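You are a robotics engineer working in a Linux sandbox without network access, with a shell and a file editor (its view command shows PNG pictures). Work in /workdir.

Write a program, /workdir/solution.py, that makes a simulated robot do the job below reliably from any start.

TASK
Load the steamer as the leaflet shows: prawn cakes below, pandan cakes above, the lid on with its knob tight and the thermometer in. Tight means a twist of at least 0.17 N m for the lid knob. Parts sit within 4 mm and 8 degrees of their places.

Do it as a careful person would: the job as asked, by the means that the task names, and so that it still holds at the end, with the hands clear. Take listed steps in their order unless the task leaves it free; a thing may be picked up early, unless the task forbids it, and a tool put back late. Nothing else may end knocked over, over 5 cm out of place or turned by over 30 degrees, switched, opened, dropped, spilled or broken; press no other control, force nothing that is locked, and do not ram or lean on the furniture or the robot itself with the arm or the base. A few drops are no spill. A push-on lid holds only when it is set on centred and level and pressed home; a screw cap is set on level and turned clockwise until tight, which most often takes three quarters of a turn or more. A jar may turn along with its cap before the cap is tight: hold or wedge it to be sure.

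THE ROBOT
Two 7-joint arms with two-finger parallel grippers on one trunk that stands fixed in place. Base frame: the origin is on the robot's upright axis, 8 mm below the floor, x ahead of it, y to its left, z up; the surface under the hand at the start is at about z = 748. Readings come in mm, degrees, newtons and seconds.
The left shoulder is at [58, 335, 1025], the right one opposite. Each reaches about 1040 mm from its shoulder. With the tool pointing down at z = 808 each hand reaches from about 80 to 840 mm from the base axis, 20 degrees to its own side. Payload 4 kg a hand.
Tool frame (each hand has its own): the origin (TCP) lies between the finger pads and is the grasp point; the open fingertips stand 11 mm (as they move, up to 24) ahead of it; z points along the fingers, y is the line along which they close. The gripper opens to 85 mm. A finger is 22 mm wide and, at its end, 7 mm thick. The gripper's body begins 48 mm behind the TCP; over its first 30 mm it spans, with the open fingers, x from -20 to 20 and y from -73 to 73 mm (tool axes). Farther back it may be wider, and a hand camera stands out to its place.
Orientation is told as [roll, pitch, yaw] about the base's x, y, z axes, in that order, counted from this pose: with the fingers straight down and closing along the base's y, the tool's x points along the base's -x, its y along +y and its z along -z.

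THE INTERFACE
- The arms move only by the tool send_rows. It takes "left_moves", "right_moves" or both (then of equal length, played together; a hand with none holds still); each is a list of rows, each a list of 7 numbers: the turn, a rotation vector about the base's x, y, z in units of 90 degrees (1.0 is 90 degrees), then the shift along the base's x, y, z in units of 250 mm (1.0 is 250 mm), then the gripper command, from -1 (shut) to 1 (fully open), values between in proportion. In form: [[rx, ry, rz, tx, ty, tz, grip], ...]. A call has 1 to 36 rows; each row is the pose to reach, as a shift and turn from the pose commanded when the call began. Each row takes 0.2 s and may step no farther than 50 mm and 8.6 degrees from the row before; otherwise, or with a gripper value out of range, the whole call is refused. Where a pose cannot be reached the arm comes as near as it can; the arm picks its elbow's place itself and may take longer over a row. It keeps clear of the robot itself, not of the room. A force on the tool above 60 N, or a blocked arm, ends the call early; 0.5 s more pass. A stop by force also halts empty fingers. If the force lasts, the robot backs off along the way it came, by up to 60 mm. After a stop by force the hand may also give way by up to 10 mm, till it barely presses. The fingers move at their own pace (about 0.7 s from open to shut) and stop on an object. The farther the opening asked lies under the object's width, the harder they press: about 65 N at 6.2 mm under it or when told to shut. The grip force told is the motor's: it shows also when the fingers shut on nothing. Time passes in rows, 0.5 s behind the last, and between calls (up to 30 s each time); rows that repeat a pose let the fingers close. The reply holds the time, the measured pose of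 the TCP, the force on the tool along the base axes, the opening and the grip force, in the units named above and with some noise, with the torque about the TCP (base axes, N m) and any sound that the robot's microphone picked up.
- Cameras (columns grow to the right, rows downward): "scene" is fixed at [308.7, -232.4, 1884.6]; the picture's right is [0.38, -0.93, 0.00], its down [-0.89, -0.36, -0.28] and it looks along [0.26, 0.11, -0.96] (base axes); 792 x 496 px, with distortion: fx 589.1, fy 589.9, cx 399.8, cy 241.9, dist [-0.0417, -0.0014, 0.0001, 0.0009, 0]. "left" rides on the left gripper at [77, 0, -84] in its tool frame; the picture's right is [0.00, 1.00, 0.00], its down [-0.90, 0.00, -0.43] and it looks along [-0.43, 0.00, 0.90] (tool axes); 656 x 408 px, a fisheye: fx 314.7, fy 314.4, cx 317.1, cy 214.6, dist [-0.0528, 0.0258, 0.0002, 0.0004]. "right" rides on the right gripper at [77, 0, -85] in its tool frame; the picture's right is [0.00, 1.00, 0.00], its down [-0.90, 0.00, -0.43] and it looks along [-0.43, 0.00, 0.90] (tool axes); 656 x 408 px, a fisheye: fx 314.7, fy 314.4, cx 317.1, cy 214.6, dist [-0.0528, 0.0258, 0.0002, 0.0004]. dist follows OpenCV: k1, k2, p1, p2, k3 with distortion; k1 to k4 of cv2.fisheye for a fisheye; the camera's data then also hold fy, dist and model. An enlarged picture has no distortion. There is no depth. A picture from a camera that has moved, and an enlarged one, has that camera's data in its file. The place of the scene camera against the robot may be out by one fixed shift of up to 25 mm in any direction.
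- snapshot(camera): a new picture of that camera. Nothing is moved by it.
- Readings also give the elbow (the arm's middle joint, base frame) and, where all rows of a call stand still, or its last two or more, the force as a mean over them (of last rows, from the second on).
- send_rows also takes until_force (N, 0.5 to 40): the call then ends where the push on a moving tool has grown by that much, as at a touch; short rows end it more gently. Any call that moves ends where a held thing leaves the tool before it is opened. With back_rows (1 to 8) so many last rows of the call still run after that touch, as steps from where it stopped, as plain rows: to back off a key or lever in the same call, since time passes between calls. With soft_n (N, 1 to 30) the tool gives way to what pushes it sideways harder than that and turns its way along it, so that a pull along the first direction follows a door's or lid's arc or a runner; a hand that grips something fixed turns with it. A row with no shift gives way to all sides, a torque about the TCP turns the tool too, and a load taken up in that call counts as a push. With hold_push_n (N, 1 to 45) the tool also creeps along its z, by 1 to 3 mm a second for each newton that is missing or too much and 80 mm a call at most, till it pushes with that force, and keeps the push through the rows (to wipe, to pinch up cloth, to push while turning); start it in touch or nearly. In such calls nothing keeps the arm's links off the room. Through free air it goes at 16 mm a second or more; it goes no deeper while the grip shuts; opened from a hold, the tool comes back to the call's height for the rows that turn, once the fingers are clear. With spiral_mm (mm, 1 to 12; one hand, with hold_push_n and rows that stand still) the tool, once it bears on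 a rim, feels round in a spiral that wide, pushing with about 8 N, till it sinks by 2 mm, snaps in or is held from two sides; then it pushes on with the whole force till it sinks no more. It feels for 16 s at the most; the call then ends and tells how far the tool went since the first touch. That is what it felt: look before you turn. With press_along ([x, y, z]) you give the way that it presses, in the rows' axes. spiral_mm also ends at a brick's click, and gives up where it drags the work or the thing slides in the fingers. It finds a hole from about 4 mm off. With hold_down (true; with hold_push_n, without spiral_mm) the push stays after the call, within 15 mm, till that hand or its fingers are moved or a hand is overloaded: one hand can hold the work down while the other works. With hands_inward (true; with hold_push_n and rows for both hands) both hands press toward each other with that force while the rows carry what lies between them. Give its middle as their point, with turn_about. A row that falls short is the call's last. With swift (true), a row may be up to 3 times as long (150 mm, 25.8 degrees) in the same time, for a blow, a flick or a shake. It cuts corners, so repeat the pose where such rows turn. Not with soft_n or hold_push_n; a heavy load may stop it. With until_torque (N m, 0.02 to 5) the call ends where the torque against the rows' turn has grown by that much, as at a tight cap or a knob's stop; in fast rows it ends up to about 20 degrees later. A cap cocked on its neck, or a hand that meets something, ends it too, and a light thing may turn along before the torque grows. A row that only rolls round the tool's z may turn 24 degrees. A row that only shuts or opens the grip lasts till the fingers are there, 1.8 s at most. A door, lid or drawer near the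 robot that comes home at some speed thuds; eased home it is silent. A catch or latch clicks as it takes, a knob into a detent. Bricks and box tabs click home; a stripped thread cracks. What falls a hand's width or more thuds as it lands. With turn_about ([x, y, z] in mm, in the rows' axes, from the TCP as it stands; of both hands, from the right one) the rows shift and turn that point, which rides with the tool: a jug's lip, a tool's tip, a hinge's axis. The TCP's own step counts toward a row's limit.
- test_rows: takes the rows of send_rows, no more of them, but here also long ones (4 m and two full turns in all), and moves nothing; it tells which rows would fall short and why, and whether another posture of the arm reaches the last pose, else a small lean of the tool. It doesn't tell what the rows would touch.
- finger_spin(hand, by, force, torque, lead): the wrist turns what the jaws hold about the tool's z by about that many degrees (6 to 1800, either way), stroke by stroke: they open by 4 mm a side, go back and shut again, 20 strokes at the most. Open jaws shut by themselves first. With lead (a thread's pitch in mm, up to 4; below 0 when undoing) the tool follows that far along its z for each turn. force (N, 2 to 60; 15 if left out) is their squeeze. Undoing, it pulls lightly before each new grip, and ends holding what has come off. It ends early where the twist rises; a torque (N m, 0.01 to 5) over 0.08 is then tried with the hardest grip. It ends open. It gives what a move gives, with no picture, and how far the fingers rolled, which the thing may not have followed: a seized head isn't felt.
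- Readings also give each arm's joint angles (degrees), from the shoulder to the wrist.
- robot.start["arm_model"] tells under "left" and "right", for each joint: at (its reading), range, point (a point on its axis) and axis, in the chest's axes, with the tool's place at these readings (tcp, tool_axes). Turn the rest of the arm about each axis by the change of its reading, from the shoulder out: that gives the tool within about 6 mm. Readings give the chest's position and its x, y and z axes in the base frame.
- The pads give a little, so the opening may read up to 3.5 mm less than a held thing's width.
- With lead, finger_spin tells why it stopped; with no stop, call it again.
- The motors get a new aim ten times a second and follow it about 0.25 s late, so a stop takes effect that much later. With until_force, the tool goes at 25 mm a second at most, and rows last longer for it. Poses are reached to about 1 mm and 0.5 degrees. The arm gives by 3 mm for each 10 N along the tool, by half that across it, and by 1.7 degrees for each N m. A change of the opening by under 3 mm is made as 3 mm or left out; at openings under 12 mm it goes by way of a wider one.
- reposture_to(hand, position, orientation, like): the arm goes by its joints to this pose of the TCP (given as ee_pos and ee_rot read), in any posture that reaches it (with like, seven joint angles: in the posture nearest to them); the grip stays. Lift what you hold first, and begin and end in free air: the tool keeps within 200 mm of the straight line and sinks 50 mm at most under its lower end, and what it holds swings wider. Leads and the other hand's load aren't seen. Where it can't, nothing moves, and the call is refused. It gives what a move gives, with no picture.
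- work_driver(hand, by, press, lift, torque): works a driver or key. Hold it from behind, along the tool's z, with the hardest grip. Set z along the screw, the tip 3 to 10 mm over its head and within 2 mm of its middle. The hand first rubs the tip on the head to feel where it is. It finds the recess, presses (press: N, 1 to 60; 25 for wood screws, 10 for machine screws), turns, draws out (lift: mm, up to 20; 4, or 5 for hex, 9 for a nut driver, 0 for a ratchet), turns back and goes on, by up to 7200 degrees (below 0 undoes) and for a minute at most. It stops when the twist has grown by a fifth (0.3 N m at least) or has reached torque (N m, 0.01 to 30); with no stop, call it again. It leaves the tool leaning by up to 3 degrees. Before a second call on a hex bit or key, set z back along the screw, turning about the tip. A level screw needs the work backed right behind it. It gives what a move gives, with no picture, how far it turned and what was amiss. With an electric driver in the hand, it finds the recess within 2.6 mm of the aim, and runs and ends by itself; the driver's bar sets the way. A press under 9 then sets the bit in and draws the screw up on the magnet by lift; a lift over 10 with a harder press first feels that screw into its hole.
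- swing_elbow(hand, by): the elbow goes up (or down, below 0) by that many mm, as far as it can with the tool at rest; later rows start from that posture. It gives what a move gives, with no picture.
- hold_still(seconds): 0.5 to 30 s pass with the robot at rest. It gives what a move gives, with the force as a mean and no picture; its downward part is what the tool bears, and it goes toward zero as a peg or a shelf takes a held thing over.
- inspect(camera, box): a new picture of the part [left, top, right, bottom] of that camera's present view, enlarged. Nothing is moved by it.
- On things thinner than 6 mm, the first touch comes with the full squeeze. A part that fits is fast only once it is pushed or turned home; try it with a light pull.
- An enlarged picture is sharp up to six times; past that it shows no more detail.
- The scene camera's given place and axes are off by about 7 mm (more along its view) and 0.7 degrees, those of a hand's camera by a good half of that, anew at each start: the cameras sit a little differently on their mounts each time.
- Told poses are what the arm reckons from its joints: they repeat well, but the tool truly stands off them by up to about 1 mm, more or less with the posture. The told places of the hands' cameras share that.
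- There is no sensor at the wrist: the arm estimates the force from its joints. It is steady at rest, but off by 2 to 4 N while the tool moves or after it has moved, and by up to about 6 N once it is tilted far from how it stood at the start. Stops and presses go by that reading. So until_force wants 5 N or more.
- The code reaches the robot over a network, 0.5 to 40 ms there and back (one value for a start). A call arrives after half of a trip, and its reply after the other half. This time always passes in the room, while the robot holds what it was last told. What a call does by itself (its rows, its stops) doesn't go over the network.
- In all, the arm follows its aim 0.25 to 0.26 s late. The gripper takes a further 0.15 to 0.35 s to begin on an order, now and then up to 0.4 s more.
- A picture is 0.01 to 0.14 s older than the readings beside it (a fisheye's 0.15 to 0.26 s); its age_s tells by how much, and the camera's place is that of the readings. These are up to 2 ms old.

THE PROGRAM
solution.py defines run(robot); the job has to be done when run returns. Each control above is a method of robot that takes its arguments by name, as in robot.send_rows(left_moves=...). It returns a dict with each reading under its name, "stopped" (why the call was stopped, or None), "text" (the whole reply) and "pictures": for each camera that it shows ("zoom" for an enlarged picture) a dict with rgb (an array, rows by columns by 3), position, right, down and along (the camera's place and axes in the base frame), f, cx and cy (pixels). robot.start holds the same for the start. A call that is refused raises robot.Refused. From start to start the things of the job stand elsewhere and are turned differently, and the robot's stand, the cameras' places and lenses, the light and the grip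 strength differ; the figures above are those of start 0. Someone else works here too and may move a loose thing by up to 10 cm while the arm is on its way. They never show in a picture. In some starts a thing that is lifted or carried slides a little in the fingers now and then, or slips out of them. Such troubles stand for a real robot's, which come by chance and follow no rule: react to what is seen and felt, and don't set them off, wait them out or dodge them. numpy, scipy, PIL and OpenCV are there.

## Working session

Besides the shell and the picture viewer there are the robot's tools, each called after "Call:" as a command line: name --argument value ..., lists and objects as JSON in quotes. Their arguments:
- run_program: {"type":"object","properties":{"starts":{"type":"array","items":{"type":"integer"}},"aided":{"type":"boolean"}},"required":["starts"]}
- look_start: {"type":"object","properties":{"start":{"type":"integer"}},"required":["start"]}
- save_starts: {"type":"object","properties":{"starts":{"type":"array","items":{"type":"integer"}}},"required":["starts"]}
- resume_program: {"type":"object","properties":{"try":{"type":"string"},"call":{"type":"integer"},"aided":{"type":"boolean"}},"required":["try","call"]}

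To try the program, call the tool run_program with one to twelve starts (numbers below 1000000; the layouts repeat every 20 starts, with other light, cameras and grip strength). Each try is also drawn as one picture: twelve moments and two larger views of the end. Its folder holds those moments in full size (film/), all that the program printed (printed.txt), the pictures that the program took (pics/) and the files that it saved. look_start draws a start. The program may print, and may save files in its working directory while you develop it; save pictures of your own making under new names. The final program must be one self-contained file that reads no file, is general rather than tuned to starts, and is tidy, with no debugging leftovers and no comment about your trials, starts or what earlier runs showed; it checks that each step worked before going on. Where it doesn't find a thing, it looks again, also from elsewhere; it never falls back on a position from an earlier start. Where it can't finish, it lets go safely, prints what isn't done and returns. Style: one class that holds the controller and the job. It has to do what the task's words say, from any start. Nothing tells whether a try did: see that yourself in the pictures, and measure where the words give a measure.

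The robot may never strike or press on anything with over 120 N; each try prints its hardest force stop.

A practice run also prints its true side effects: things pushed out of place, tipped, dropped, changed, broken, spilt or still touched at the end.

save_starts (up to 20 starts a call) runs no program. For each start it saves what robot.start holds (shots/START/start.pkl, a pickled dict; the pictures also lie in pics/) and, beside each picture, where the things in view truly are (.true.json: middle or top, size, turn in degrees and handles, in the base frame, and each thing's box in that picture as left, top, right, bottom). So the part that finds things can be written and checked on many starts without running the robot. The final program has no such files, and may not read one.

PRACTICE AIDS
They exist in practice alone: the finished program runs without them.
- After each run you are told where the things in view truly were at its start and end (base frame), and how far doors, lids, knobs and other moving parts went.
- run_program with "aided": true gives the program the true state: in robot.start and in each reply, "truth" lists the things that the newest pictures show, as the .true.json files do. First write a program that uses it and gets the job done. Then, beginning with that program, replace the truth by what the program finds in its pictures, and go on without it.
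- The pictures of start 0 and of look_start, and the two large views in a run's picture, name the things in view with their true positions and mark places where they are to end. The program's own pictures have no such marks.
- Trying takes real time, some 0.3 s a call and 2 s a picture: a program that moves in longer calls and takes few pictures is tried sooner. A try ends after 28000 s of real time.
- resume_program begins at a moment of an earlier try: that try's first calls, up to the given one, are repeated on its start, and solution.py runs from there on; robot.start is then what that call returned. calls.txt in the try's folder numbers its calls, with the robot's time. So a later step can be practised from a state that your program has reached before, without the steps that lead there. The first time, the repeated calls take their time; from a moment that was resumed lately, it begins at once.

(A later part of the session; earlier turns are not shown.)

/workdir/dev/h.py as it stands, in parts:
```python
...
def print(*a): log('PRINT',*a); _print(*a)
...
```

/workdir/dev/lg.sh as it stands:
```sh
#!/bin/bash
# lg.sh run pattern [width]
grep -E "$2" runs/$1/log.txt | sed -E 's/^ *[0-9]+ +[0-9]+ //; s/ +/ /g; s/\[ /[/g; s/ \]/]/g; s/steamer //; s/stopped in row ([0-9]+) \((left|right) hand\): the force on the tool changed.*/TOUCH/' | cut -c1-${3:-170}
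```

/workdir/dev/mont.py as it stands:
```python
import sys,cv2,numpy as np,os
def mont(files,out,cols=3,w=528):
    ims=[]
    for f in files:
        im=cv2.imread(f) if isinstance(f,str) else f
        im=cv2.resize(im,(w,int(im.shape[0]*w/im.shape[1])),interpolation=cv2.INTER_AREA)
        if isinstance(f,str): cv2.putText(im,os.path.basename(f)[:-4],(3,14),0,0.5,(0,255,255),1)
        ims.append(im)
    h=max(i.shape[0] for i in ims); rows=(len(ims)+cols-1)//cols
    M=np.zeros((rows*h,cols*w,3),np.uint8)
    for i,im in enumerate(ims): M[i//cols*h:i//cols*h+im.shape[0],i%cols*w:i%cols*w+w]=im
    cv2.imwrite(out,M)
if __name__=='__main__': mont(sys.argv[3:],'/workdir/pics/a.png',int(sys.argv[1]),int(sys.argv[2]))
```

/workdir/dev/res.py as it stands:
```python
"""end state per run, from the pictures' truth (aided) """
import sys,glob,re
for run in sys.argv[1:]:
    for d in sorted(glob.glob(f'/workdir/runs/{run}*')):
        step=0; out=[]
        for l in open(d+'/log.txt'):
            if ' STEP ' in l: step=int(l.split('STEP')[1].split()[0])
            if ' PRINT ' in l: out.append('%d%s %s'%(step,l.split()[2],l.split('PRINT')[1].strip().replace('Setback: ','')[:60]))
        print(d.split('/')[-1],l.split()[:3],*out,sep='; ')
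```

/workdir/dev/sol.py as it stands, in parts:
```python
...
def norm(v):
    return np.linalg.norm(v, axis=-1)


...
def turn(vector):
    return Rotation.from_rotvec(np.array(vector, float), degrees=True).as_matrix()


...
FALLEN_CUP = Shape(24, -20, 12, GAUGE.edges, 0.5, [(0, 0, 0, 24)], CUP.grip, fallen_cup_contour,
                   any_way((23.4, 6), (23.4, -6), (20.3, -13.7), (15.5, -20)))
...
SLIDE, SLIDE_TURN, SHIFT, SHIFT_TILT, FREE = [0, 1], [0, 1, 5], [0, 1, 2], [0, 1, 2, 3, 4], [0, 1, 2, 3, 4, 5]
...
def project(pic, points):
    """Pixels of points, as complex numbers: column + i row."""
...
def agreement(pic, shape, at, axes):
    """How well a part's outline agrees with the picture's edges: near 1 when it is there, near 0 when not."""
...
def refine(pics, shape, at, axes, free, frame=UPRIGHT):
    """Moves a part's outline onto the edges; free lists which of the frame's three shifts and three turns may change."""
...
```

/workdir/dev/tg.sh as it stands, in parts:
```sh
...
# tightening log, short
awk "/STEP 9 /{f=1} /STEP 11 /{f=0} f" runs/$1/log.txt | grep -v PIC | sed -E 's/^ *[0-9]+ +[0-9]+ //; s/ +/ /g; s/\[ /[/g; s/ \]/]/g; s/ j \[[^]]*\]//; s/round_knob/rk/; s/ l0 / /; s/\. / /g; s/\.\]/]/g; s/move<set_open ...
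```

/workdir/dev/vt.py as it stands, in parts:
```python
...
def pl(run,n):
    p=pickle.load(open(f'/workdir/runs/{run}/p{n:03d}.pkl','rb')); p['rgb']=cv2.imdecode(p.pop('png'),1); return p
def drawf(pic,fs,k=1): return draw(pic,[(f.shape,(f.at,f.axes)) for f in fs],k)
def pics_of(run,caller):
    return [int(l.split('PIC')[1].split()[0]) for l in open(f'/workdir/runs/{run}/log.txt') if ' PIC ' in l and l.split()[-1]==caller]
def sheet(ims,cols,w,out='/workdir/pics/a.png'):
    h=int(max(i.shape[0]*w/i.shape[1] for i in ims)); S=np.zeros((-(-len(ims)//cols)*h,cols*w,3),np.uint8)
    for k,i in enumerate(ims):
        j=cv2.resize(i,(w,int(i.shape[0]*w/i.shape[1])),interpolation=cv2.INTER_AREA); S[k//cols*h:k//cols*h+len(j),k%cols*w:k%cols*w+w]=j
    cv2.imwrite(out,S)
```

Call:
resume_program --try "043_start304" --call 163 --aided true

```text
start 304: the program ran to its end; ended at 768 s after 190 calls; force stops 0; side effects: none; picture: runs/046_start304/film.png
truly, at the start (base frame, mm): steamer pot middle [565.0, -29.0, 774.0], turned -85.0 degrees; steamer tier middle [619.0, 203.0, 759.0], turned -89.0 degrees; prawn rice cake middle [545.0, 348.0, 749.0], turned 143.0 degrees; prawn rice cake middle [389.0, 277.0, 749.0], turned 83.0 degrees; prawn rice cake middle [431.0, 384.0, 749.0], turned 76.0 degrees; prawn rice cake middle [462.0, 304.0, 749.0], turned -83.0 degrees; prawn rice cake middle [662.0, 376.0, 749.0], turned 111.0 degrees; steamer tier middle [626.0, -254.0, 759.0], turned -87.0 degrees; pandan rice cake middle [392.0, 143.0, 749.0], turned -56.0 degrees; pandan rice cake middle [379.0, 11.0, 749.0], turned 103.0 degrees; pandan rice cake middle [460.0, 223.0, 749.0], turned -88.0 degrees; pandan rice cake middle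 [384.0, -138.0, 749.0], turned 106.0 degrees; pandan rice cake middle [405.0, -233.0, 749.0], turned -103.0 degrees; steamer lid middle [485.0, -501.0, 762.0], turned 176.0 degrees; thermometer middle [503.0, -197.0, 757.0], turned -72.0 degrees; lid knob middle [643.0, -395.0, 748.0], turned -69.0 degrees
truly, at the end (base frame, mm): steamer pot middle [565.0, -29.0, 774.0], turned -85.0 degrees; steamer tier middle [566.0, -30.0, 827.0], turned -85.0 degrees; prawn rice cake middle [606.0, 4.0, 825.0], turned -128.0 degrees; prawn rice cake middle [554.0, -82.0, 825.0], turned -8.0 degrees; prawn rice cake middle [546.0, 19.0, 825.0], turned 69.0 degrees; prawn rice cake middle [611.0, -58.0, 825.0], turned -138.0 degrees; prawn rice cake middle [513.0, -35.0, 825.0], turned 175.0 degrees; steamer tier middle [566.0, -29.0, 865.0], turned -85.0 degrees; pandan rice cake middle [513.0, -33.0, 863.0], turned -14.0 degrees; pandan rice cake middle [612.0, -57.0, 863.0], turned 69.0 degrees; pandan rice cake middle [545.0, 20.0, 863.0], turned -144.0 degrees; pandan rice cake middle [605.0, 6.0, 863.0], turned 134.0 degrees; pandan rice cake middle [553.0, -80.0, 863.0], turned -43.0 degrees; steamer lid middle [485.0, -501.0, 762.0], turned 176.0 degrees; thermometer middle [503.0, -197.0, 757.0], turned -72.0 degrees; lid knob middle [643.0, -395.0, 748.0], turned -69.0 degrees
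Setback: the pandan cake 12 slipped out of the right hand
Setback: the pandan cake 16 is not where it was
Setback: the pandan cake 19 does not sit in its hole
The steamer is loaded.
```

```bash
cd /workdir; python3 dev/res.py 044 045 046; dev/lg.sh 044_start308 "." 210 | head -50
```

```text
044_start308; ['2433', '2086', '#739']; 4#135 the left arm does not get to its pose; 4#241 the left arm does not get to its pose; 4#268 the left arm does not get to its pose; 4#345 the prawn cake 5 slipped out of the left hand; 4#368 the left arm does not get to its pose; 4#402 the left arm does not get to its pose; 4#506 the left arm does not get to its pose; 4#533 the left arm does not get to its pose; 4#639 the left arm does not get to its pose; 4#668 the left arm does not get to its pose; 4#734 no more prawn cakes are to be seen; 5#739 Not done: the prawn cakes
045_start318; ['413', '414', '#184']; 5#184 The steamer is loaded.
046_start304; ['830', '768', '#353']; 6#255 the pandan cake 12 slipped out of the right hand; 6#264 the pandan cake 16 is not where it was; 6#302 the pandan cake 19 does not sit in its hole; 7#353 The steamer is loaded.
#101 l move<set_opening [553.4 360.7 802.] h-60 l15 e [-0.1 0. -0.1] 0.0 F [0.5 0.4 -0.2] M-0.01 o 52.8 0.1 j [7 46 5 87 11 56 50] 
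#102 l move<let_go [553.4 360.7 831.8] h-60 l15 e [-0.1 0. -0.3] 0.1 F [1.2 1.5 -0.3] M0.01 o 52.8 0.0 j [7 44 5 86 11 60 50] 
#102 STEP 4 fill
#103 l travel<look_down [501.5 -84.4 982.6] h-43 l25 e [-0.3 0.5 -0.1] 0.2 F [0.7 0.6 1.1] M-0.07 o 85.1 0.0 j [44 27 1 88 -1 40 1] 
#104 PIC 1 left look_closely
#104 locate look_closely tier [525.5 -106.7 808.1] yaw 51.6 tilt 0.2 score 0.82 ERR [0.5 0.3 0.1] yaw -0.4 ttilt 0
#105 PIC 2 left check_tier
#105 fit seated cake [512. -56.3 817.1] yaw -0.0 tilt 0.7 score 0.86 ERR [0.8 -0.2 2.1] yaw 0.0 ttilt 0
#105 fit seated cake [513. -51.1 820.7] yaw -0.0 tilt 15.7 score 0.91 ERR [1.5 1.4 5.2] yaw 0.0 ttilt 0
#105 fit seated cake [477.7 -116.1 812.4] yaw 0.1 tilt 10.7 score 0.19 ERR [-31.2 43.1 -2.8] yaw 0.0 ttilt 0
#105 fit seated cake [486.2 -97.7 808.5] yaw -3.3 tilt 32.9 score 0.32 ERR [-28.3 -47.8 -8.6] yaw 0.0 ttilt 0
#105 fit seated cake [506.9 -156.3 816.8] yaw 0.0 tilt 2.1 score 0.84 ERR [-0.7 0.5 1.8] yaw 0.0 ttilt 0
#105 fit seated cake [506.9 -156.3 816.8] yaw 0.0 tilt 2.1 score 0.84 ERR [-0.7 0.5 1.8] yaw 0.0 ttilt 0
#105 fit seated cake [572.8 -144.1 813.] yaw 0.3 tilt 9.8 score 0.17 ERR [64.2 15. -2.2] yaw 0.0 ttilt 0
#105 fit seated cake [576.1 -125.7 814.3] yaw -2.7 tilt 34.1 score 0.23 ERR [65.8 24.4 -3.] yaw 0.0 ttilt 0
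#105 fit seated cake [563.5 -72.4 821.1] yaw 0.1 tilt 5.9 score 0.14 ERR [53.9 -16.5 6.] yaw 0.0 ttilt 0
#105 fit seated cake [576.3 -92.6 817.9] yaw 3.2 tilt 36.2 score 0.19 ERR [63.1 -29.3 0.4] yaw 0.0 ttilt 0
#105 locate <genexpr> cake [512.4 -56.5 840.4] yaw -120.0 tilt 16.1 score 0.95 ERR [2.2 1.3 5.7] yaw 0.0 ttilt 0
#105 locate <genexpr> cake [487.1 -103.6 843.3] yaw -169.4 tilt 147.8 score 0.37 ERR [-27.4 -48.9 21.2] yaw 0.0 ttilt 0
#105 locate <genexpr> cake [507.8 -155.9 839.3] yaw 0.0 tilt 4.0 score 0.83 ERR [-0. 0.7 4.3] yaw 0.0 ttilt 0
#105 locate <genexpr> cake [556.3 -136.5 830.] yaw 6.8 tilt 165.0 score 0.35 ERR [50.1 20.6 8.8] yaw 0.0 ttilt 0
#105 locate <genexpr> cake [571.2 -75.4 832.8] yaw -138.5 tilt 152.1 score 0.33 ERR [57.7 -21.5 11.] yaw 0.0 ttilt 0
#105 locate <genexpr> cake [508.7 -156. 837.9] yaw 70.7 tilt 12.6 score 0.83 ERR [-0.7 0.4 3.1] yaw 0.0 ttilt 0
#105 locate <genexpr> cake [561.5 -122.3 836.8] yaw -84.2 tilt 150.8 score 0.31 ERR [53.8 31.3 14.9] yaw 0.0 ttilt 0
#105 locate <genexpr> cake [511.3 -56.9 840.3] yaw -71.6 tilt 14.0 score 0.95 ERR [-1. 0.2 5.6] yaw 0.0 ttilt 0
#105 locate <genexpr> cake [460.4 -69.2 841.5] yaw 173.3 tilt 86.2 score 0.43 ERR [-44.3 -10. 13.] yaw 0.0 ttilt 0
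#105 locate <genexpr> cake [492.3 -119.8 852.3] yaw -108.2 tilt 86.3 score 0.39 ERR [-13. 43.6 23.8] yaw 0.0 ttilt 0
#105 locate <genexpr> cake [523.7 -97.4 847.5] yaw 125.4 tilt 101.4 score 0.32 ERR [9.8 -35.2 20.9] yaw 0.0 ttilt 0
#106 l travel<look_down [603.3 315.8 1015.5] h-42 l5 e [-0.1 0.1 0.2] 0.3 F [0.9 -1.7 0.6] M0.00 o 85.1 0.1 j [1 31 2 71 -5 75 44] 
#107 PIC 3 left sweep
#107 locate likely_places cake [547.3 383.6 763.7] yaw 93.4 tilt 120.0 score 0.62 ERR [2. 5.7 7.2] yaw 0.0 ttilt 54
#107 locate likely_places cake [327.2 81.8 763.8] yaw 119.1 tilt 90.0 score 0.39 ERR [-139.4 17.7 10.8] yaw 0.0 ttilt 0
#107 locate likely_places cake [290.5 45.5 763.8] yaw -61.0 tilt 90.0 score 0.41 ERR [-182.9 -6.4 10.8] yaw 0.0 ttilt 0
#107 locate likely_places cake [330.8 167.4 764.6] yaw 94.4 tilt 75.0 score 0.41 ERR [-53.7 -58.3 9.8] yaw 0.0 ttilt 0
#107 locate likely_places cake [290.5 45.5 763.8] yaw -61.0 tilt 90.0 score 0.41 ERR [-182.9 -6.4 10.8] yaw 0.0 ttilt 0
#108 PIC 4 left likely_places
#108 locate likely_places cake [544.1 390.9 764.6] yaw 103.0 tilt 75.0 score 0.45 ERR [0.7 0.3 2.8] yaw 0.0 ttilt 54
#109 PIC 5 left likely_places
#109 locate likely_places cake [275.8 36.5 761.2] yaw 178.5 tilt 135.0 score 0.46 ERR [-75.2 184.6 13.2] yaw 0.0 ttilt 0
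#110 PIC 6 left likely_places
#110 locate likely_places cake [275.8 36. 761.2] yaw 178.5 tilt 135.0 score 0.45 ERR [-75.2 184.2 13.2] yaw 0.0 ttilt 0
#111 PIC 7 left likely_places
#111 locate likely_places cake [327.2 173.6 763.8] yaw 105.3 tilt 90.0 score 0.42 ERR [-55.9 -52.1 10.8] yaw 0.0 ttilt 0
#111 fit note_cakes cake [386.7 219.2 740.4] yaw 0.0 tilt 0.0 score 0.83 ERR [1.7 0.2 0.4] yaw 0.0 ttilt 0
#111 fit note_cakes cake [400.7 360.4 740.4] yaw 0.0 tilt 0.0 score 0.81 ERR [2.7 -0.6 0.4] yaw 0.0 ttilt 0
#111 fit note_cakes cake [471.2 58.3 740.4] yaw 0.0 tilt 0.0 score 0.81 ERR [1.2 0.3 0.4] yaw 0.0 ttilt 0
#111 fit note_cakes cake [486.3 129.4 740.4] yaw 0.0 tilt 0.0 score 0.83 ERR [1.3 0.4 0.4] yaw 0.0 ttilt 0
#111 fit note_cakes cake [548.5 385.7 740.4] yaw 0.0 tilt 0.0 score 0.60 ERR [3.5 1.7 -6.6] yaw 0.0 ttilt 54
#112 l travel<look_down [729.5 187.6 1022.5] h-56 l15 e [-0.7 0. -0.3] 0.1 F [1.5 -0.2 0.4] M-0.03 o 85.1 0.0 j [6 49 -4 38 -8 84 48] 
#113 PIC 8 left sweep
```

```bash
cd /workdir && dev/lg.sh 045_start318 "." 190 | head -62
```

```text
#96 l move<set_opening [434.1 -164.3 910.6] h-114 l0 e [0.1 0.1 -0.1] 0.0 F [-1.2 0.9 -1.1] M0.02 o 53.5 0.3 j [51 49 -5 56 4 75 59] 
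#97 l move<let_go [433.9 -164.1 940.8] h-114 l0 e [-0.1 0.3 0.1] 0.1 F [-1.5 0.7 -1.4] M-0.08 o 53.5 0.0 j [51 48 -5 53 4 79 59] 
#97 STEP 4 fill
#98 l travel<park [519.7 283.8 985.2] h0 l0 e [-0.3 -0.1 -0.4] 0.2 F [-2.8 0.3 0.] M-0.06 o 53.5 0.1 j [22 24 24 88 -10 69 4] 
#99 r travel<look_down [440.5 -87.2 988.1] h-61 l25 e [-0.2 0.4 0.2] 0.2 F [2.1 -0.8 -0.3] M0.04 o 85.3 0.1 j [62 28 21 88 16 73 -109] 
#100 PIC 1 right look_closely
#100 locate look_closely tier [455.9 -116.1 813.7] yaw 48.3 tilt 0.2 score 0.83 ERR [-0.1 -1. 0.7] yaw 0.3 ttilt 0
#101 PIC 2 right check_tier
#101 fit seated cake [452.9 -68.6 824.9] yaw -0.5 tilt 10.4 score 0.18 ERR [47.8 39.5 4.7] yaw 0.0 ttilt 0
#101 fit seated cake [459.5 -68. 815.7] yaw -4.6 tilt 38.7 score 0.36 ERR [48.5 39.3 -7.1] yaw 0.0 ttilt 0
#101 fit seated cake [403.5 -109.8 823.3] yaw 0.0 tilt 1.5 score 0.88 ERR [0.3 -0.5 3.3] yaw 0.0 ttilt 0
#101 fit seated cake [403.5 -109.8 823.4] yaw 0.0 tilt 1.5 score 0.88 ERR [0.3 -0.5 3.4] yaw 0.0 ttilt 0
#101 fit seated cake [435.8 -161.2 817.4] yaw -0.0 tilt 8.1 score 0.84 ERR [-1.5 0.5 -8.8] yaw 0.0 ttilt 180
#101 fit seated cake [436.9 -162.5 816.6] yaw -0.4 tilt 7.6 score 0.85 ERR [-1. -0.2 -9.5] yaw 0.0 ttilt 180
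#101 fit seated cake [500.1 -146.7 819.6] yaw -0.0 tilt 0.8 score 0.14 ERR [61.1 14.2 -6.4] yaw 0.0 ttilt 180
#101 fit seated cake [488.2 -131.5 835.8] yaw 6.1 tilt 38.6 score 0.24 ERR [53.9 22.9 6.9] yaw 0.0 ttilt 180
#101 fit seated cake [505.3 -85.7 818.8] yaw -0.0 tilt 2.8 score 0.11 ERR [66.1 74.7 -7.2] yaw 0.0 ttilt 180
#101 fit seated cake [487.6 -101.2 823.9] yaw -6.1 tilt 34.8 score 0.21 ERR [55.5 62.5 -4.5] yaw 0.0 ttilt 180
#101 locate <genexpr> cake [450.6 -67.5 835.7] yaw -156.1 tilt 164.8 score 0.39 ERR [45.9 40.7 9.5] yaw 0.0 ttilt 0
#101 locate <genexpr> cake [403.5 -110. 847.6] yaw 24.2 tilt 19.5 score 0.89 ERR [-1.8 -1.5 8.] yaw 0.0 ttilt 0
#101 locate <genexpr> cake [438.4 -160.9 832.6] yaw 180.0 tilt 179.2 score 0.90 ERR [-0.6 0.1 0.6] yaw 0.0 ttilt 180
#101 locate <genexpr> cake [484.6 -146.9 839.3] yaw 11.3 tilt 162.6 score 0.34 ERR [47.7 14.2 7.] yaw 0.0 ttilt 180
#101 locate <genexpr> cake [488.1 -74.3 848.4] yaw 102.6 tilt 84.6 score 0.39 ERR [88.6 28.7 14.8] yaw 0.0 ttilt 0
#101 locate <genexpr> cake [438.4 -160.9 832.6] yaw 180.0 tilt 179.2 score 0.90 ERR [-0.6 0.1 0.6] yaw 0.0 ttilt 180
#101 locate <genexpr> cake [494.2 -108.7 850.7] yaw 4.6 tilt 103.9 score 0.38 ERR [61.8 53.8 13.4] yaw 0.0 ttilt 180
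#101 locate <genexpr> cake [449.9 -66.2 836.9] yaw -156.0 tilt 164.1 score 0.38 ERR [45.5 41.5 10.6] yaw 0.0 ttilt 0
#101 locate <genexpr> cake [404.4 -109.3 847.5] yaw -93.7 tilt 9.2 score 0.90 ERR [0.7 0.6 7.6] yaw 0.0 ttilt 0
#101 locate <genexpr> cake [435.6 -153.5 843.2] yaw -47.4 tilt 154.7 score 0.55 ERR [-1.7 5. 10.5] yaw 0.0 ttilt 180
#101 locate <genexpr> cake [452.1 -116.1 844.1] yaw 132.7 tilt 149.8 score 0.31 ERR [10.5 47.3 11.1] yaw 0.0 ttilt 180
#102 r travel<park [519.9 -526.2 985.3] h0 l0 e [-0.1 -0.3 -0.3] 0.2 F [0.1 0. -0.1] M0.13 o 85.3 0.0 j [-14 29 16 80 -8 72 30] 
#103 l travel<grasp [440.2 -140.4 896.1] h-96 l19 e [-0. 0.1 -0.3] 0.3 F [-2.7 0.6 -1.5] M0.00 o 53.5 0.1 j [38 40 -9 81 -12 48 59] 
#104 PIC 3 left grasp
#104 fit grasp cake [438.8 -160.8 832.6] yaw 171.3 tilt 179.2 score 0.66 ERR [-0.2 0.1 0.6] yaw 0.0 ttilt 180
#105 l move<grasp [439.3 -146.8 879.] h-96 l19 e [-0.4 -0.4 -0.4] 0.3 F [-1.2 -1.3 -1.5] M0.02 o 53.5 0.0 j [38 42 -10 81 -12 46 59] 
#106 l move<grasp [438.5 -156. 850.4] h-96 l19 e [-0.3 0.3 -0.7] 0.3 F [-0.9 0.6 -0.8] M-0.05 o 53.5 0.0 j [40 44 -8 82 -14 42 60] 
#107 l move<set_opening [438.6 -156.2 851.5] h-96 l19 e [-0.2 0.1 0.4] 0.3 F [-1.5 0.3 1.1] M-0.05 o 46.8 21.1 j [40 44 -8 82 -14 43 60] 
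#108 l move<grasp [438.3 -155.8 875.1] h-96 l19 e [-0.5 0.5 0.] 0.3 F [-2.4 2.1 -1.7] M0.04 o 46.8 20.8 j [40 42 -8 80 -13 46 59] 
#109 l travel<set_down [554.5 101.8 809.9] h45 l50 e [-0.5 -0. -0.6] 0.2 F [-4.7 2.5 -1.1] M0.45 o 46.8 20.8 j [9 70 11 51 -45 99 -37] 
#110 l move<set_down [555. 101.9 787.8] h45 l50 e [0. 0.1 -0.7] 0.2 F [-4.5 1.1 -0.2] M0.25 o 46.8 21.0 j [9 72 11 51 -45 97 -36] 
#111 l move<set_down [555.2 101.7 780.9] h45 l50 e [0.2 -0.1 2.4] 0.2 F [-6.2 0.7 2.7] M0.34 o 46.8 20.9 j [9 73 11 51 -45 97 -36] 
#112 l move<set_opening [555.2 102. 778.4] h45 l50 e [0.2 0.2 -0.1] 0.3 F [-3.6 1.8 -0.3] M0.33 o 53.5 0.0 j [9 73 11 51 -45 97 -36] 
#113 l move<release [555.2 102.3 814.7] h45 l50 e [0.2 0.5 0.2] 0.2 F [-3.9 0.9 -1.] M0.24 o 53.5 0.1 j [9 70 11 51 -45 99 -38] 
#114 l travel<look_down [434.1 -92. 988.] h-49 l25 e [-0.6 0.1 0.1] 0.1 F [-0.8 1.1 -2.2] M-0.01 o 85.3 0.2 j [54 22 9 97 -6 37 5] 
#115 PIC 4 left look_closely
#115 locate look_closely tier [456.3 -115.8 813.4] yaw 48.0 tilt 0.1 score 0.84 ERR [0.3 -0.8 0.4] yaw 0.0 ttilt 0
#116 PIC 5 left check_tier
#116 fit seated cake [434.9 -67.7 820.3] yaw -0.1 tilt 8.3 score 0.27 ERR [33.7 40.9 0.2] yaw 0.0 ttilt 0
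#116 fit seated cake [447.5 -82.3 824.4] yaw 4.0 tilt 35.0 score 0.31 ERR [41. 33.2 2.] yaw 0.0 ttilt 0
#116 fit seated cake [403.8 -109.2 823.] yaw 0.0 tilt 1.1 score 0.84 ERR [0.6 -0. 3.] yaw 0.0 ttilt 0
#116 fit seated cake [401. -110.5 825.4] yaw -0.2 tilt 9.2 score 0.84 ERR [-0.1 -0.7 5.2] yaw 0.0 ttilt 0
#116 fit seated cake [443.4 -166. 820.3] yaw -0.0 tilt 3.2 score 0.16 ERR [40. -56.4 0.3] yaw 0.0 ttilt 0
#116 fit seated cake [426.7 -149.5 819.3] yaw 7.2 tilt 38.9 score 0.29 ERR [30.7 -44.7 -3.5] yaw 0.0 ttilt 0
#116 fit seated cake [498.7 -144.3 820.4] yaw 0.1 tilt 3.8 score 0.12 ERR [96.2 -35.9 0.4] yaw 0.0 ttilt 0
#116 fit seated cake [488.6 -133.5 829.2] yaw 5.3 tilt 33.5 score 0.22 ERR [90. -30.2 7.] yaw 0.0 ttilt 0
#116 fit seated cake [503.2 -98.9 822.5] yaw 0.0 tilt 3.6 score 0.08 ERR [100.2 10.9 2.5] yaw 0.0 ttilt 0
#116 fit seated cake [493.1 -103.7 819.2] yaw -5.6 tilt 31.1 score 0.21 ERR [95.5 9.2 -2.7] yaw 0.0 ttilt 0
#116 locate <genexpr> cake [440.3 -62.8 842.4] yaw -59.2 tilt 150.4 score 0.40 ERR [39.5 43.5 15.5] yaw 0.0 ttilt 0
#116 locate <genexpr> cake [403.6 -109.4 846.2] yaw 32.1 tilt 17.3 score 0.86 ERR [-1.4 -1.1 6.5] yaw 0.0 ttilt 0
#116 locate <genexpr> cake [427.3 -181.4 846.9] yaw -85.7 tilt 88.6 score 0.32 ERR [27. -66. 13.8] yaw 0.0 ttilt 0
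#116 locate <genexpr> cake [485.3 -146.5 836.4] yaw 7.2 tilt 164.3 score 0.35 ERR [84.2 -37.5 10.1] yaw 0.0 ttilt 0
#116 locate <genexpr> cake [496.2 -101.6 854.3] yaw 29.8 tilt 104.4 score 0.33 ERR [99.2 10.7 23.] yaw 0.0 ttilt 0
#116 locate <genexpr> cake [480.5 -172. 843.9] yaw 80.8 tilt 89.5 score 0.32 ERR [71.3 -66.2 10.8] yaw 0.0 ttilt 0
```

```bash
cd /workdir && grep -v -E "seated.*score 0\.[0-3]|genexpr.*score 0\.[0-4]|note_cakes|likely_places.*score 0\.[0-4]|in_fingers" runs/046_start304/log.txt > /tmp/l.txt; awk '{n=substr($3,2)+0} n<=310' /tmp/l.txt | grep -v -E "move<(grasp|set_opening|seat|let_go)|steady_top|PIC.*(likely|grasp|regard|load_cake|sweep)|park" | sed -E 's/^ *[0-9]+ +[0-9]+ //; s/ +/ /g; s/\[ /[/g; s/ \]/]/g; s/steamer //; s/ e \[.* o / o /; s/ j \[[^]]*\]//; s/ yaw [-0-9.]+//g' | cut -c1-130
```

```text
#165 STEP 6 fill
#166 r travel<look_down [550.3 -57. 1017.7] h61 l25 o 84.8 0.0 
#167 PIC 1 right look_closely
#167 locate look_closely tier [564.9 -29.2 843.5] tilt 0.8 score 0.91 ERR [0. 0.5 1.5] ttilt 0
#168 PIC 2 right check_tier
#169 r travel<look_down [482.9 -130.5 1019.4] h69 l15 o 84.8 0.0 
#170 locate likely_places cake [455.3 -190.1 749.3] tilt 165.0 score 0.70 ERR [1.8 3.8 7.1] ttilt 180
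#170 locate likely_places cake [195.5 98.6 761.9] tilt 60.0 score 0.52 ERR [-190.4 -44.7 9.4] ttilt 0
#170 locate likely_places cake [251.4 10.3 760.9] tilt 90.0 score 0.57 ERR [-125.4 5.9 11.9] ttilt 0
#171 locate likely_places cake [456.9 -192.9 743.5] tilt 180.0 score 0.57 ERR [1.9 2.1 1.5] ttilt 180
#175 r travel<look_down [451.3 -224.4 848.9] h80 l25 o 84.8 0.0 
#176 PIC 8 right look_closely
#176 locate look_closely cake [455.2 -194.7 743.6] tilt 178.9 score 0.90 ERR [0.1 0.2 1.6] ttilt 180
#177 r travel<look_down [486.3 -183.6 865.] h19 l5 o 84.8 0.1 
#178 PIC 9 right look_closely
#178 fit look_closely cake [456.3 -194. 743.6] tilt 178.9 score 0.75 ERR [1.2 0.9 1.6] ttilt 180
#179 PIC 10 right find_cakes
#180 r travel<grasp [427.4 -179.8 804.3] h-30 l31 o 62.0 0.1 
#181 fit grasp cake [455.5 -194.6 743.6] tilt 178.9 score 0.61 ERR [0.4 0.3 1.6] ttilt 180
#186 r travel<set_down [618.1 -268.4 801.4] h-120 l50 o 47.2 17.9 
#187 r move<set_down [618.1 -268.8 779.1] h-120 l50 o 47.2 17.9 
#188 r move<set_down [618.9 -268.6 771.8] h-120 l50 o 47.2 18.3 
#190 r move<release [618. -269.2 805.4] h-120 l50 o 54.5 0.0 
#191 r travel<look_down [533.1 -29.5 1017.9] h1 l25 o 85.1 0.0 
#192 PIC 12 right look_closely
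#192 locate look_closely tier [565.1 -29.7 843.4] tilt 0.3 score 0.94 ERR [0. 0.3 1.4] ttilt 0
#193 PIC 13 right check_tier
#194 r travel<look_down [609.3 -277.4 1018.7] h53 l25 o 85.1 0.0 
#195 locate likely_places cake [615.7 -274.9 757.5] tilt 0.0 score 0.83 ERR [0.7 1.1 1.5] ttilt 0
#195 locate likely_places cake [650.2 -394.5 754.4] tilt 150.0 score 0.71 ERR [32.3 -116.6 11.4] ttilt 0
#196 locate likely_places cake [614.4 -275.3 757.5] tilt 0.0 score 0.94 ERR [-0.6 0.7 1.5] ttilt 0
#200 r unwind<make_ready [520. -277.6 1110.6] h0 l0 o 85.1 0.0 
#202 r travel<look_down [588.4 -294.6 848.7] h36 l25 o 85.1 0.1 
#203 PIC 19 right look_closely
#203 locate look_closely cake [614.3 -275.8 759.5] tilt 6.1 score 0.98 ERR [-0.9 -0.5 3.5] ttilt 0
#204 r travel<look_down [647.2 -272.3 880.5] h6 l5 o 85.1 0.3 
#205 PIC 20 right look_closely
#205 fit look_closely cake [616.6 -275.5 759.5] tilt 6.1 score 0.66 ERR [1.3 -0.2 3.5] ttilt 0
#207 l travel<grasp [458.2 222.4 820.6] h-12 l0 o 62.0 0.1 
#208 fit grasp cake [460.2 222.9 737.5] tilt 0.0 score 0.88 ERR [0.2 -0.1 1.5] ttilt 0
#213 l travel<load_cake [544.5 20. 939.9] h-67 l0 o 46.9 17.4 
#219 l move<release [545.2 19.9 918.] h-67 l0 o 53.5 0.1 
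#220 fit seated cake [545.4 19.2 850.8] tilt 0.0 score 0.92 ERR [0.4 -0.8 0.8] ttilt 0
#220 fit seated cake [545.4 19.1 850.8] tilt 0.3 score 0.93 ERR [0.4 -0.9 0.8] ttilt 0
#221 l travel<grasp [394.4 142.1 821.2] h-36 l0 o 61.7 0.2 
#222 fit grasp cake [392.9 142.9 737.5] tilt 0.0 score 0.91 ERR [0.9 -0.1 1.5] ttilt 0
#227 l travel<load_cake [512.6 -33.9 940.8] h5 l0 o 47.5 16.9 
#233 l move<release [512.3 -33.4 920.2] h5 l0 o 54.5 0.0 
#234 fit seated cake [513.1 -33.5 850.8] tilt 0.1 score 0.86 ERR [0.1 0.5 0.8] ttilt 0
#234 fit seated cake [513.1 -33.5 850.8] tilt 0.1 score 0.86 ERR [0.1 0.5 0.8] ttilt 0
#235 l travel<grasp [364.9 11.3 821.1] h0 l12 o 62.4 0.0 
#236 fit grasp cake [379.3 11.4 737.5] tilt 0.0 score 0.88 ERR [0.3 0.4 1.5] ttilt 0
#241 l travel<load_cake [608.4 -55.5 941.8] h-31 l12 o 46.9 17.8 
#247 l move<release [607.5 -55.1 922.7] h-31 l12 o 54.1 0.1 
#248 fit seated cake [611.2 -57.2 851.1] tilt 0.5 score 0.86 ERR [0.1 -0.2 1.1] ttilt 0
#248 fit seated cake [611.2 -57.2 851.1] tilt 0.5 score 0.86 ERR [0.1 -0.2 1.1] ttilt 0
#250 r travel<grasp [615.9 -275.3 820.5] h12 l0 o 62.4 0.1 
#251 fit grasp cake [615.2 -275.8 737.5] tilt 0.0 score 0.85 ERR [0.2 0.2 1.5] ttilt 0
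#255 PRINT Setback: the pandan cake 12 slipped out of the right hand
#255 TRACE ['persist', 'fill', 'load_cake', 'grasp', 'move', 'play', 'play'] the pandan cake 12 slipped out of the right hand
#257 TRACE ['persist', 'fill', 'load_cake', 'grasp', 'move', 'play', 'play'] the pandan cake 12 slipped out of the right hand
#260 r travel<look_down [549. -58.1 1017.3] h61 l25 o 85.1 0.2 
#261 PIC 34 right look_closely
#261 locate look_closely tier [565. -29.4 843.5] tilt 0.7 score 0.77 ERR [0.1 0.3 1.5] ttilt 0
#262 PIC 35 right check_tier
#262 fit seated cake [545.6 19.3 852.5] tilt 0.7 score 0.94 ERR [0.4 -0.7 2.5] ttilt 0
#262 fit seated cake [545.5 19.4 852.4] tilt 0.7 score 0.94 ERR [0.4 -0.7 2.4] ttilt 0
#262 fit seated cake [513.7 -33.8 852.3] tilt 1.3 score 0.89 ERR [0.4 0.2 2.3] ttilt 0
#262 fit seated cake [507. -32.5 857.6] tilt 19.2 score 0.90 ERR [-1.7 1. 6.9] ttilt 0
#262 fit seated cake [610.2 -56.8 852.1] tilt 0.6 score 0.85 ERR [-0.7 0.3 2.1] ttilt 0
#262 fit seated cake [610.8 -56.7 854.5] tilt 3.6 score 0.85 ERR [-1. 0.6 4.5] ttilt 0
#262 locate <genexpr> cake [545.3 19.2 872.8] tilt 0.3 score 0.95 ERR [0.3 -0.8 2.8] ttilt 0
#262 locate <genexpr> cake [513.7 -32.9 877.] tilt 19.2 score 0.91 ERR [-1.4 1.9 7.4] ttilt 0
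#262 locate <genexpr> cake [609.7 -56.4 874.4] tilt 6.0 score 0.85 ERR [-0.9 0.1 4.4] ttilt 0
#262 locate <genexpr> cake [580.3 -68.7 881.7] tilt 86.9 score 0.57 ERR [-37.6 -10.8 18.3] ttilt 0
#262 locate <genexpr> cake [547.3 18.4 872.9] tilt 4.5 score 0.89 ERR [2.7 -1.2 2.9] ttilt 0
#262 locate <genexpr> cake [515. -34. 878.2] tilt 11.0 score 0.85 ERR [1.6 -1.2 8.3] ttilt 0
#263 r travel<grasp [574.7 -82.4 941.4] h-7 l14 o 54.5 0.1 
#264 fit grasp cake [578.2 -73. 881.7] tilt 86.9 score 0.21 ERR [-39.7 -15.6 18.3] ttilt 0
#264 PRINT Setback: the pandan cake 16 is not where it was
#264 TRACE ['persist', 'fill', 'set_upright', 'grasp'] the pandan cake 16 is not where it was
#266 TRACE ['persist', 'fill', 'set_upright', 'grasp'] the pandan cake 16 is not where it was
#270 r travel<look_down [533. -30.1 1017.8] h1 l25 o 85.1 0.0 
#271 PIC 37 right look_closely
#271 locate look_closely tier [565. -29.3 843.5] tilt 0.2 score 0.79 ERR [0.1 0.6 1.5] ttilt 0
#272 PIC 38 right check_tier
#272 fit seated cake [545.7 18.6 851.9] tilt 2.0 score 0.91 ERR [0.4 -1. 1.9] ttilt 0
#272 fit seated cake [545.7 18.7 851.9] tilt 2.0 score 0.91 ERR [0.4 -1. 1.9] ttilt 0
#272 fit seated cake [513.7 -33.8 853.] tilt 1.1 score 0.89 ERR [0.5 0.2 3.] ttilt 0
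#272 fit seated cake [508.2 -32. 856.1] tilt 15.9 score 0.91 ERR [-1.3 1.1 5.6] ttilt 0
#272 fit seated cake [610.8 -57.3 851.2] tilt 1.5 score 0.76 ERR [-0.3 0. 1.2] ttilt 0
#272 fit seated cake [614. -58.9 853.3] tilt 12.2 score 0.80 ERR [0.7 -0.5 3.] ttilt 0
#272 locate <genexpr> cake [545.3 19.1 872.3] tilt 1.8 score 0.93 ERR [0.4 -1. 2.3] ttilt 0
#272 locate <genexpr> cake [513.4 -33.8 873.2] tilt 1.0 score 0.92 ERR [0.5 0.2 3.2] ttilt 0
#272 locate <genexpr> cake [610.3 -56.1 875.] tilt 13.4 score 0.79 ERR [0.9 1. 5.2] ttilt 0
#272 locate <genexpr> cake [609.2 -56.8 876.6] tilt 10.3 score 0.80 ERR [-1.7 -1.1 6.8] ttilt 0
#272 locate <genexpr> cake [544. 20.6 872.] tilt 7.9 score 0.74 ERR [-0. 1. 2.1] ttilt 0
#273 r travel<look_down [570.7 -98.5 1018.8] h72 l25 o 85.1 0.0 
#274 locate likely_places cake [294.9 -96.1 758.3] tilt 135.0 score 0.59 ERR [-86.4 46.1 14.2] ttilt 0
#279 r travel<look_down [708.6 -342.6 1017.7] h46 l25 o 85.1 0.1 
#280 locate likely_places cake [617. -268.8 760.8] tilt 15.0 score 0.88 ERR [-1.8 0.4 5.] ttilt 0
#280 locate likely_places cake [650.1 -466.9 761.6] tilt 105.0 score 0.58 ERR [26.4 -197.9 14.4] ttilt 0
#280 locate likely_places cake [648.3 -396.6 749.3] tilt 165.0 score 0.66 ERR [30.2 -126.1 7.1] ttilt 0
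#280 locate likely_places cake [509. -203.7 749.3] tilt 165.0 score 0.52 ERR [-106.2 65.5 7.1] ttilt 0
#281 locate likely_places cake [616.4 -268.7 757.5] tilt 0.0 score 0.97 ERR [-0.6 0.3 1.5] ttilt 0
#285 r travel<look_down [586.2 -256.3 848.6] h-23 l25 o 85.1 0.0 
#286 PIC 49 right look_closely
#286 locate look_closely cake [616.5 -268.5 761.5] tilt 8.4 score 0.95 ERR [-0.7 1.5 5.6] ttilt 0
#287 r travel<look_down [648.9 -264.9 882.8] h7 l5 o 85.1 0.1 
#288 PIC 50 right look_closely
#288 fit look_closely cake [620.6 -268.3 761.5] tilt 8.4 score 0.58 ERR [3.3 1.7 5.6] ttilt 0
#289 r travel<grasp [609.2 -60.1 940.6] h-36 l0 o 54.5 0.0 
#290 fit grasp cake [614.9 -61.7 857.] tilt 10.3 score 0.71 ERR [3.5 -2.5 6.8] ttilt 0
#295 r travel<load_cake [610.1 -56.9 940.4] h-31 l0 o 47.5 18.2 
#301 r move<release [613.6 -62.6 929.6] h-31 l9 o 54.5 0.1 
#302 fit seated cake [608. -56.9 851.1] tilt 2.1 score 0.69 ERR [-0.1 -1.4 -0.9] ttilt 9
#302 fit seated cake [608.3 -54.9 852.7] tilt 8.9 score 0.88 ERR [0.4 -0.9 0.5] ttilt 9
#302 PRINT Setback: the pandan cake 19 does not sit in its hole
#302 TRACE ['persist', 'fill', 'load_cake'] the pandan cake 19 does not sit in its hole
#304 TRACE ['persist', 'fill', 'load_cake'] the pandan cake 19 does not sit in its hole
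#307 r travel<look_down [548.5 -56.3 1018.1] h61 l25 o 85.1 0.1 
#308 r travel<look_down [549.8 -56.7 1017.5] h61 l25 o 85.1 0.1 
#309 PIC 55 right look_closely
#309 locate look_closely tier [563.6 -28.6 843.4] tilt 0.8 score 0.78 ERR [-0.3 0.1 1.4] ttilt 0
#310 PIC 56 right check_tier
#310 fit seated cake [544. 19.9 852.5] tilt 0.4 score 0.95 ERR [-0.1 -0. 2.5] ttilt 0
#310 fit seated cake [544. 19.9 852.5] tilt 0.4 score 0.95 ERR [-0.1 -0. 2.5] ttilt 0
#310 fit seated cake [512. -32.8 852.3] tilt 1.2 score 0.88 ERR [0.7 0.1 2.3] ttilt 0
#310 fit seated cake [511.5 -36.1 857.4] tilt 9.7 score 0.90 ERR [1.6 -1.1 7.2] ttilt 0
#310 fit seated cake [607.3 -53.8 854.] tilt 8.8 score 0.87 ERR [-0.4 0.2 1.9] ttilt 9
#310 fit seated cake [607.3 -53.8 854.] tilt 8.8 score 0.87 ERR [-0.4 0.2 1.9] ttilt 9
#310 locate <genexpr> cake [543.8 19.9 872.9] tilt 0.5 score 0.95 ERR [-0.1 -0.2 2.9] ttilt 0
#310 locate <genexpr> cake [512.8 -33.1 876.6] tilt 11.5 score 0.91 ERR [0.9 -1.2 6.7] ttilt 0
#310 locate <genexpr> cake [606.9 -56. 876.9] tilt 4.1 score 0.84 ERR [-0.8 0.4 4.9] ttilt 9
#310 locate <genexpr> cake [545.9 19.2 873.1] tilt 5.3 score 0.89 ERR [2.4 -0.5 3.2] ttilt 0
#310 locate <genexpr> cake [542.8 14.2 876.6] tilt 126.2 score 0.52 ERR [-0.2 -0.2 17.7] ttilt 0
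#310 locate <genexpr> cake [512.9 -33.1 876.8] tilt 10.9 score 0.91 ERR [1.1 -1.2 7.] ttilt 0
```

```bash
cd /workdir && dev/lg.sh 044_start308 "#13[0-9] (l|r|TRACE|PRINT) " 200; dev/lg.sh 044_start308 "ttilt 54|TRACE" 150 | grep -v note_cakes | head -40
```

```text
#134 l travel<look_down [44.7 31.6 898.5] h-67 l21 e [131. 10.2 46.8] 18.5 F [2.8 -0.3 2.3] M-0.09 o 85.1 0.2 j [64 7 -46 140 48 27 -84] ["left hand out of reach, approached as far as the arm can: row
#135 l travel<look_down [44.6 31.7 898.6] h-67 l21 e [130.9 10.3 46.9] 18.5 F [2.9 -0.4 2.3] M-0.10 o 85.1 0.2 j [64 7 -47 140 48 27 -84] ["left hand out of reach, approached as far as the arm can: ro
#135 PRINT Setback: the left arm does not get to its pose
#135 TRACE ['persist', 'fill', 'find_cakes', 'spot', '<genexpr>', 'look_closely', 'look_down', 'travel'] the left arm does not get to its pose
#136 l move<set_opening [44.6 31.7 898.6] h-67 l21 e [0. 0. 0.] 0.0 F [2.9 -0.3 2.4] M-0.10 o 85.1 0.1 j [64 7 -47 140 48 27 -84] 
#137 l move<let_go [44.9 31.7 928.9] h-67 l21 e [0.3 0. 0.3] 0.0 F [2.4 -0.7 -1.3] M-0.09 o 85.1 0.0 j [57 0 -49 137 28 30 -62] 
#137 TRACE ['persist', 'fill', 'find_cakes', 'spot', '<genexpr>', 'look_closely', 'look_down', 'travel'] the left arm does not get to its pose
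#138 r move<set_opening [519.7 -517.1 981.] h-0 l0 e [0. 0. 0.] 0.1 F [0.9 0.7 -1.8] M-0.06 o 85.1 0.1 j [-17 28 8 81 -4 71 26] 
#139 r move<let_go [520. -517.2 1010.6] h-0 l0 e [0.3 -0.1 -0.4] 0.1 F [1.4 0. -1.8] M-0.06 o 85.1 0.0 j [-17 27 8 78 -4 76 25] 
#107 locate likely_places cake [547.3 383.6 763.7] yaw 93.4 tilt 120.0 score 0.62 ERR [2. 5.7 7.2] yaw 0.0 ttilt 54
#108 locate likely_places cake [544.1 390.9 764.6] yaw 103.0 tilt 75.0 score 0.45 ERR [0.7 0.3 2.8] yaw 0.0 ttilt 54
#113 locate likely_places cake [551.5 382.6 764.8] yaw 114.1 tilt 60.0 score 0.68 ERR [9. -7. 1.3] yaw 0.0 ttilt 54
#114 locate likely_places cake [548.5 393.8 764.6] yaw -162.0 tilt 75.0 score 0.49 ERR [9.9 11.9 2.8] yaw 0.0 ttilt 54
#123 locate likely_places cake [545.8 386.7 764.6] yaw 94.6 tilt 75.0 score 0.73 ERR [1.3 -4.1 2.8] yaw 0.0 ttilt 54
#123 locate likely_places cake [586.7 426.3 763.8] yaw 169.1 tilt 90.0 score 0.40 ERR [48.6 41. 3.8] yaw 0.0 ttilt 54
#124 locate likely_places cake [545.2 386.2 764.6] yaw 97.7 tilt 75.0 score 0.44 ERR [1.1 -4.5 2.8] yaw 0.0 ttilt 54
#135 TRACE ['persist', 'fill', 'find_cakes', 'spot', '<genexpr>', 'look_closely', 'look_down', 'travel'] the left arm does not get to its pose
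#137 TRACE ['persist', 'fill', 'find_cakes', 'spot', '<genexpr>', 'look_closely', 'look_down', 'travel'] the left arm does not get to its pose
#144 locate likely_places cake [546.1 389.6 764.8] yaw 96.4 tilt 60.0 score 0.80 ERR [1.8 -0.4 1.3] yaw 0.0 ttilt 54
#144 locate likely_places cake [588.3 416.9 764.8] yaw 87.1 tilt 60.0 score 0.41 ERR [43. 26.9 1.3] yaw 0.0 ttilt 54
#144 locate likely_places cake [479.1 367.9 764.6] yaw 179.0 tilt 105.0 score 0.40 ERR [-72.7 -15.9 6.4] yaw 0.0 ttilt 54
#145 locate likely_places cake [546. 388. 764.8] yaw 95.3 tilt 60.0 score 0.56 ERR [1.6 -2.1 1.3] yaw 0.0 ttilt 54
#146 locate likely_places cake [606.6 420.2 763.8] yaw -4.1 tilt 90.0 score 0.56 ERR [54.6 36.7 3.8] yaw 0.0 ttilt 54
#149 locate look_closely cake [544.3 389.3 764.4] yaw 92.4 tilt 45.7 score 0.65 ERR [0.3 0.4 -0.5] yaw 0.0 ttilt 54
#152 fit look_closely cake [545.4 387.3 764.4] yaw 91.5 tilt 45.7 score 0.27 ERR [1.3 -1.6 -0.5] yaw 0.0 ttilt 54
#154 locate look_closely cake [589.6 411.6 768.1] yaw 92.4 tilt 100.1 score 0.38 ERR [44.6 34.5 9.3] yaw 0.0 ttilt 54
#156 locate likely_places cake [544.4 388.5 764.8] yaw 89.8 tilt 60.0 score 0.76 ERR [-0.6 -1.6 1.3] yaw 0.0 ttilt 54
#157 locate likely_places cake [545. 387.6 764.8] yaw 89.4 tilt 60.0 score 0.61 ERR [-0. -2.5 1.3] yaw 0.0 ttilt 54
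#162 locate look_closely cake [544.7 390.1 765.2] yaw 93.9 tilt 55.4 score 0.78 ERR [0.3 0.4 1.2] yaw 0.0 ttilt 54
#165 fit look_closely cake [548.5 389. 765.2] yaw 95.5 tilt 55.4 score 0.20 ERR [4.2 -0.7 1.2] yaw 0.0 ttilt 54
#169 locate likely_places cake [547.8 391.9 765.5] yaw 97.8 tilt 45.0 score 0.78 ERR [3.5 2.9 0.6] yaw 0.0 ttilt 54
#169 locate likely_places cake [547.8 391.8 765.5] yaw 97.8 tilt 45.0 score 0.78 ERR [3.5 2.9 0.6] yaw 0.0 ttilt 54
#170 locate likely_places cake [546.2 385.7 765.5] yaw 98.6 tilt 45.0 score 0.61 ERR [1.9 -3.2 0.6] yaw 0.0 ttilt 54
#171 locate likely_places cake [547.1 392.4 765.5] yaw 102.1 tilt 45.0 score 0.56 ERR [3.1 3.6 0.6] yaw 0.0 ttilt 54
#175 locate look_closely cake [544.4 389.5 765.7] yaw 95.3 tilt 47.0 score 0.63 ERR [0.4 0.5 0.9] yaw 0.0 ttilt 54
#177 fit look_closely cake [545.2 386.3 765.7] yaw 92.8 tilt 47.0 score 0.32 ERR [0.9 -2.8 0.9] yaw 0.0 ttilt 54
#179 locate look_closely cake [544.3 389.7 765.1] yaw 104.1 tilt 57.8 score 0.52 ERR [0.6 -0.1 1.3] yaw 0.0 ttilt 54
#181 fit look_closely cake [544. 389.4 765.1] yaw 102.4 tilt 57.8 score 0.21 ERR [0.2 -0.4 1.3] yaw 0.0 ttilt 54
#223 locate likely_places cake [544.2 388.1 765.5] yaw 100.3 tilt 45.0 score 0.55 ERR [0.1 -0.8 0.6] yaw 0.0 ttilt 54
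#225 locate likely_places cake [545.5 392.2 764.8] yaw 95.3 tilt 60.0 score 0.54 ERR [1.1 2.2 1.3] yaw 0.0 ttilt 54
#229 locate look_closely cake [544.9 388.4 764.2] yaw 97.5 tilt 42.0 score 0.48 ERR [0.4 -0.2 -1.] yaw 0.0 ttilt 54
#231 fit look_closely cake [544.9 386.4 764.2] yaw 99.0 tilt 42.0 score 0.20 ERR [0.4 -2.3 -1.] yaw 0.0 ttilt 54
#241 TRACE ['persist', 'fill', 'find_cakes', 'spot', '<genexpr>', 'look_closely', 'look_down', 'travel'] the left arm does not get to its pose
#243 TRACE ['persist', 'fill', 'find_cakes', 'spot', '<genexpr>', 'look_closely', 'look_down', 'travel'] the left arm does not get to its pose
#249 locate likely_places cake [549. 383.9 763.7] yaw -18.8 tilt 120.0 score 0.64 ERR [9.7 -2. 7.2] yaw 0.0 ttilt 54
#250 locate likely_places cake [546.8 388.1 764.8] yaw 99.5 tilt 60.0 score 0.42 ERR [2.8 -1.9 1.3] yaw 0.0 ttilt 54
#257 locate likely_places cake [546. 386.6 764.6] yaw 98.6 tilt 75.0 score 0.72 ERR [2. -4.1 2.8] yaw 0.0 ttilt 54
#258 locate likely_places cake [545.2 386.2 764.6] yaw 98.4 tilt 75.0 score 0.44 ERR [1.2 -4.5 2.8] yaw 0.0 ttilt 54
#268 TRACE ['persist', 'fill', 'find_cakes', 'spot', '<genexpr>', 'look_closely', 'look_down', 'travel'] the left arm does not get to its pose
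```

```bash
cd /workdir/dev && cat > v3.py <<'E'
from vt import *
run='044_start308'; P=[]
for n in pics_of(run,'look_closely'):
    p=pl(run,n); c=np.array([545.,384,760]); u=project(p,c)
    if abs(u-328-328j)<130 and norm(c-p['position'])<260: P.append((n,p))
print([n for n,_ in P])
f=refine([p for _,p in P[:12]],FALLEN_CUP,np.array([544.5,389.7,764.7]),turn(Z*95)@turn(Y*54),FREE); print(f.at,f.axes[:,2],f.score)
sheet([drawf(p,[f])[120:540,120:540] for _,p in P[:9]],3,460)
print([round(agreement(p,FALLEN_CUP,f.at,f.axes),2) for _,p in P])
E
python3 v3.py
```

```text
[29, 30, 37, 38, 45, 46, 47, 48, 76, 77, 102, 103, 110, 111, 118, 119, 120, 121, 149, 150, 172, 173, 179, 180, 186, 187, 188, 189, 218, 219, 246, 247, 253, 254, 260, 261, 262, 263, 290, 291, 319, 320, 326, 327, 333, 334, 335, 336]
[544.53 389.69 764.26] [-0.09  0.8   0.59] 0.6362540047968429
[np.float64(0.85), np.float64(0.47), np.float64(0.84), np.float64(0.49), np.float64(0.81), np.float64(0.55), np.float64(0.77), np.float64(0.49), np.float64(0.76), np.float64(0.45), np.float64(0.84), np.float64(0.32), np.float64(0.83), np.float64(0.41), np.float64(0.82), np.float64(0.53), np.float64(0.84), np.float64(0.45), np.float64(0.81), np.float64(0.39), np.float64(0.86), np.float64(0.46), np.float64(0.82), np.float64(0.47), np.float64(0.82), np.float64(0.39), np.float64(0.83), np.float64(0.53), np.float64(0.78), np.float64(0.21), np.float64(0.78), np.float64(0.56), np.float64(0.82), np.float64(0.44), np.float64(0.7), np.float64(0.46), np.float64(0.85), np.float64(0.39), np.float64(0.75), np.float64(0.47), np.float64(0.7), np.float64(0.46), np.float64(0.86), np.float64(0.46), np.float64(0.83), np.float64(0.43), np.float64(0.85), np.float64(0.52)]
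```

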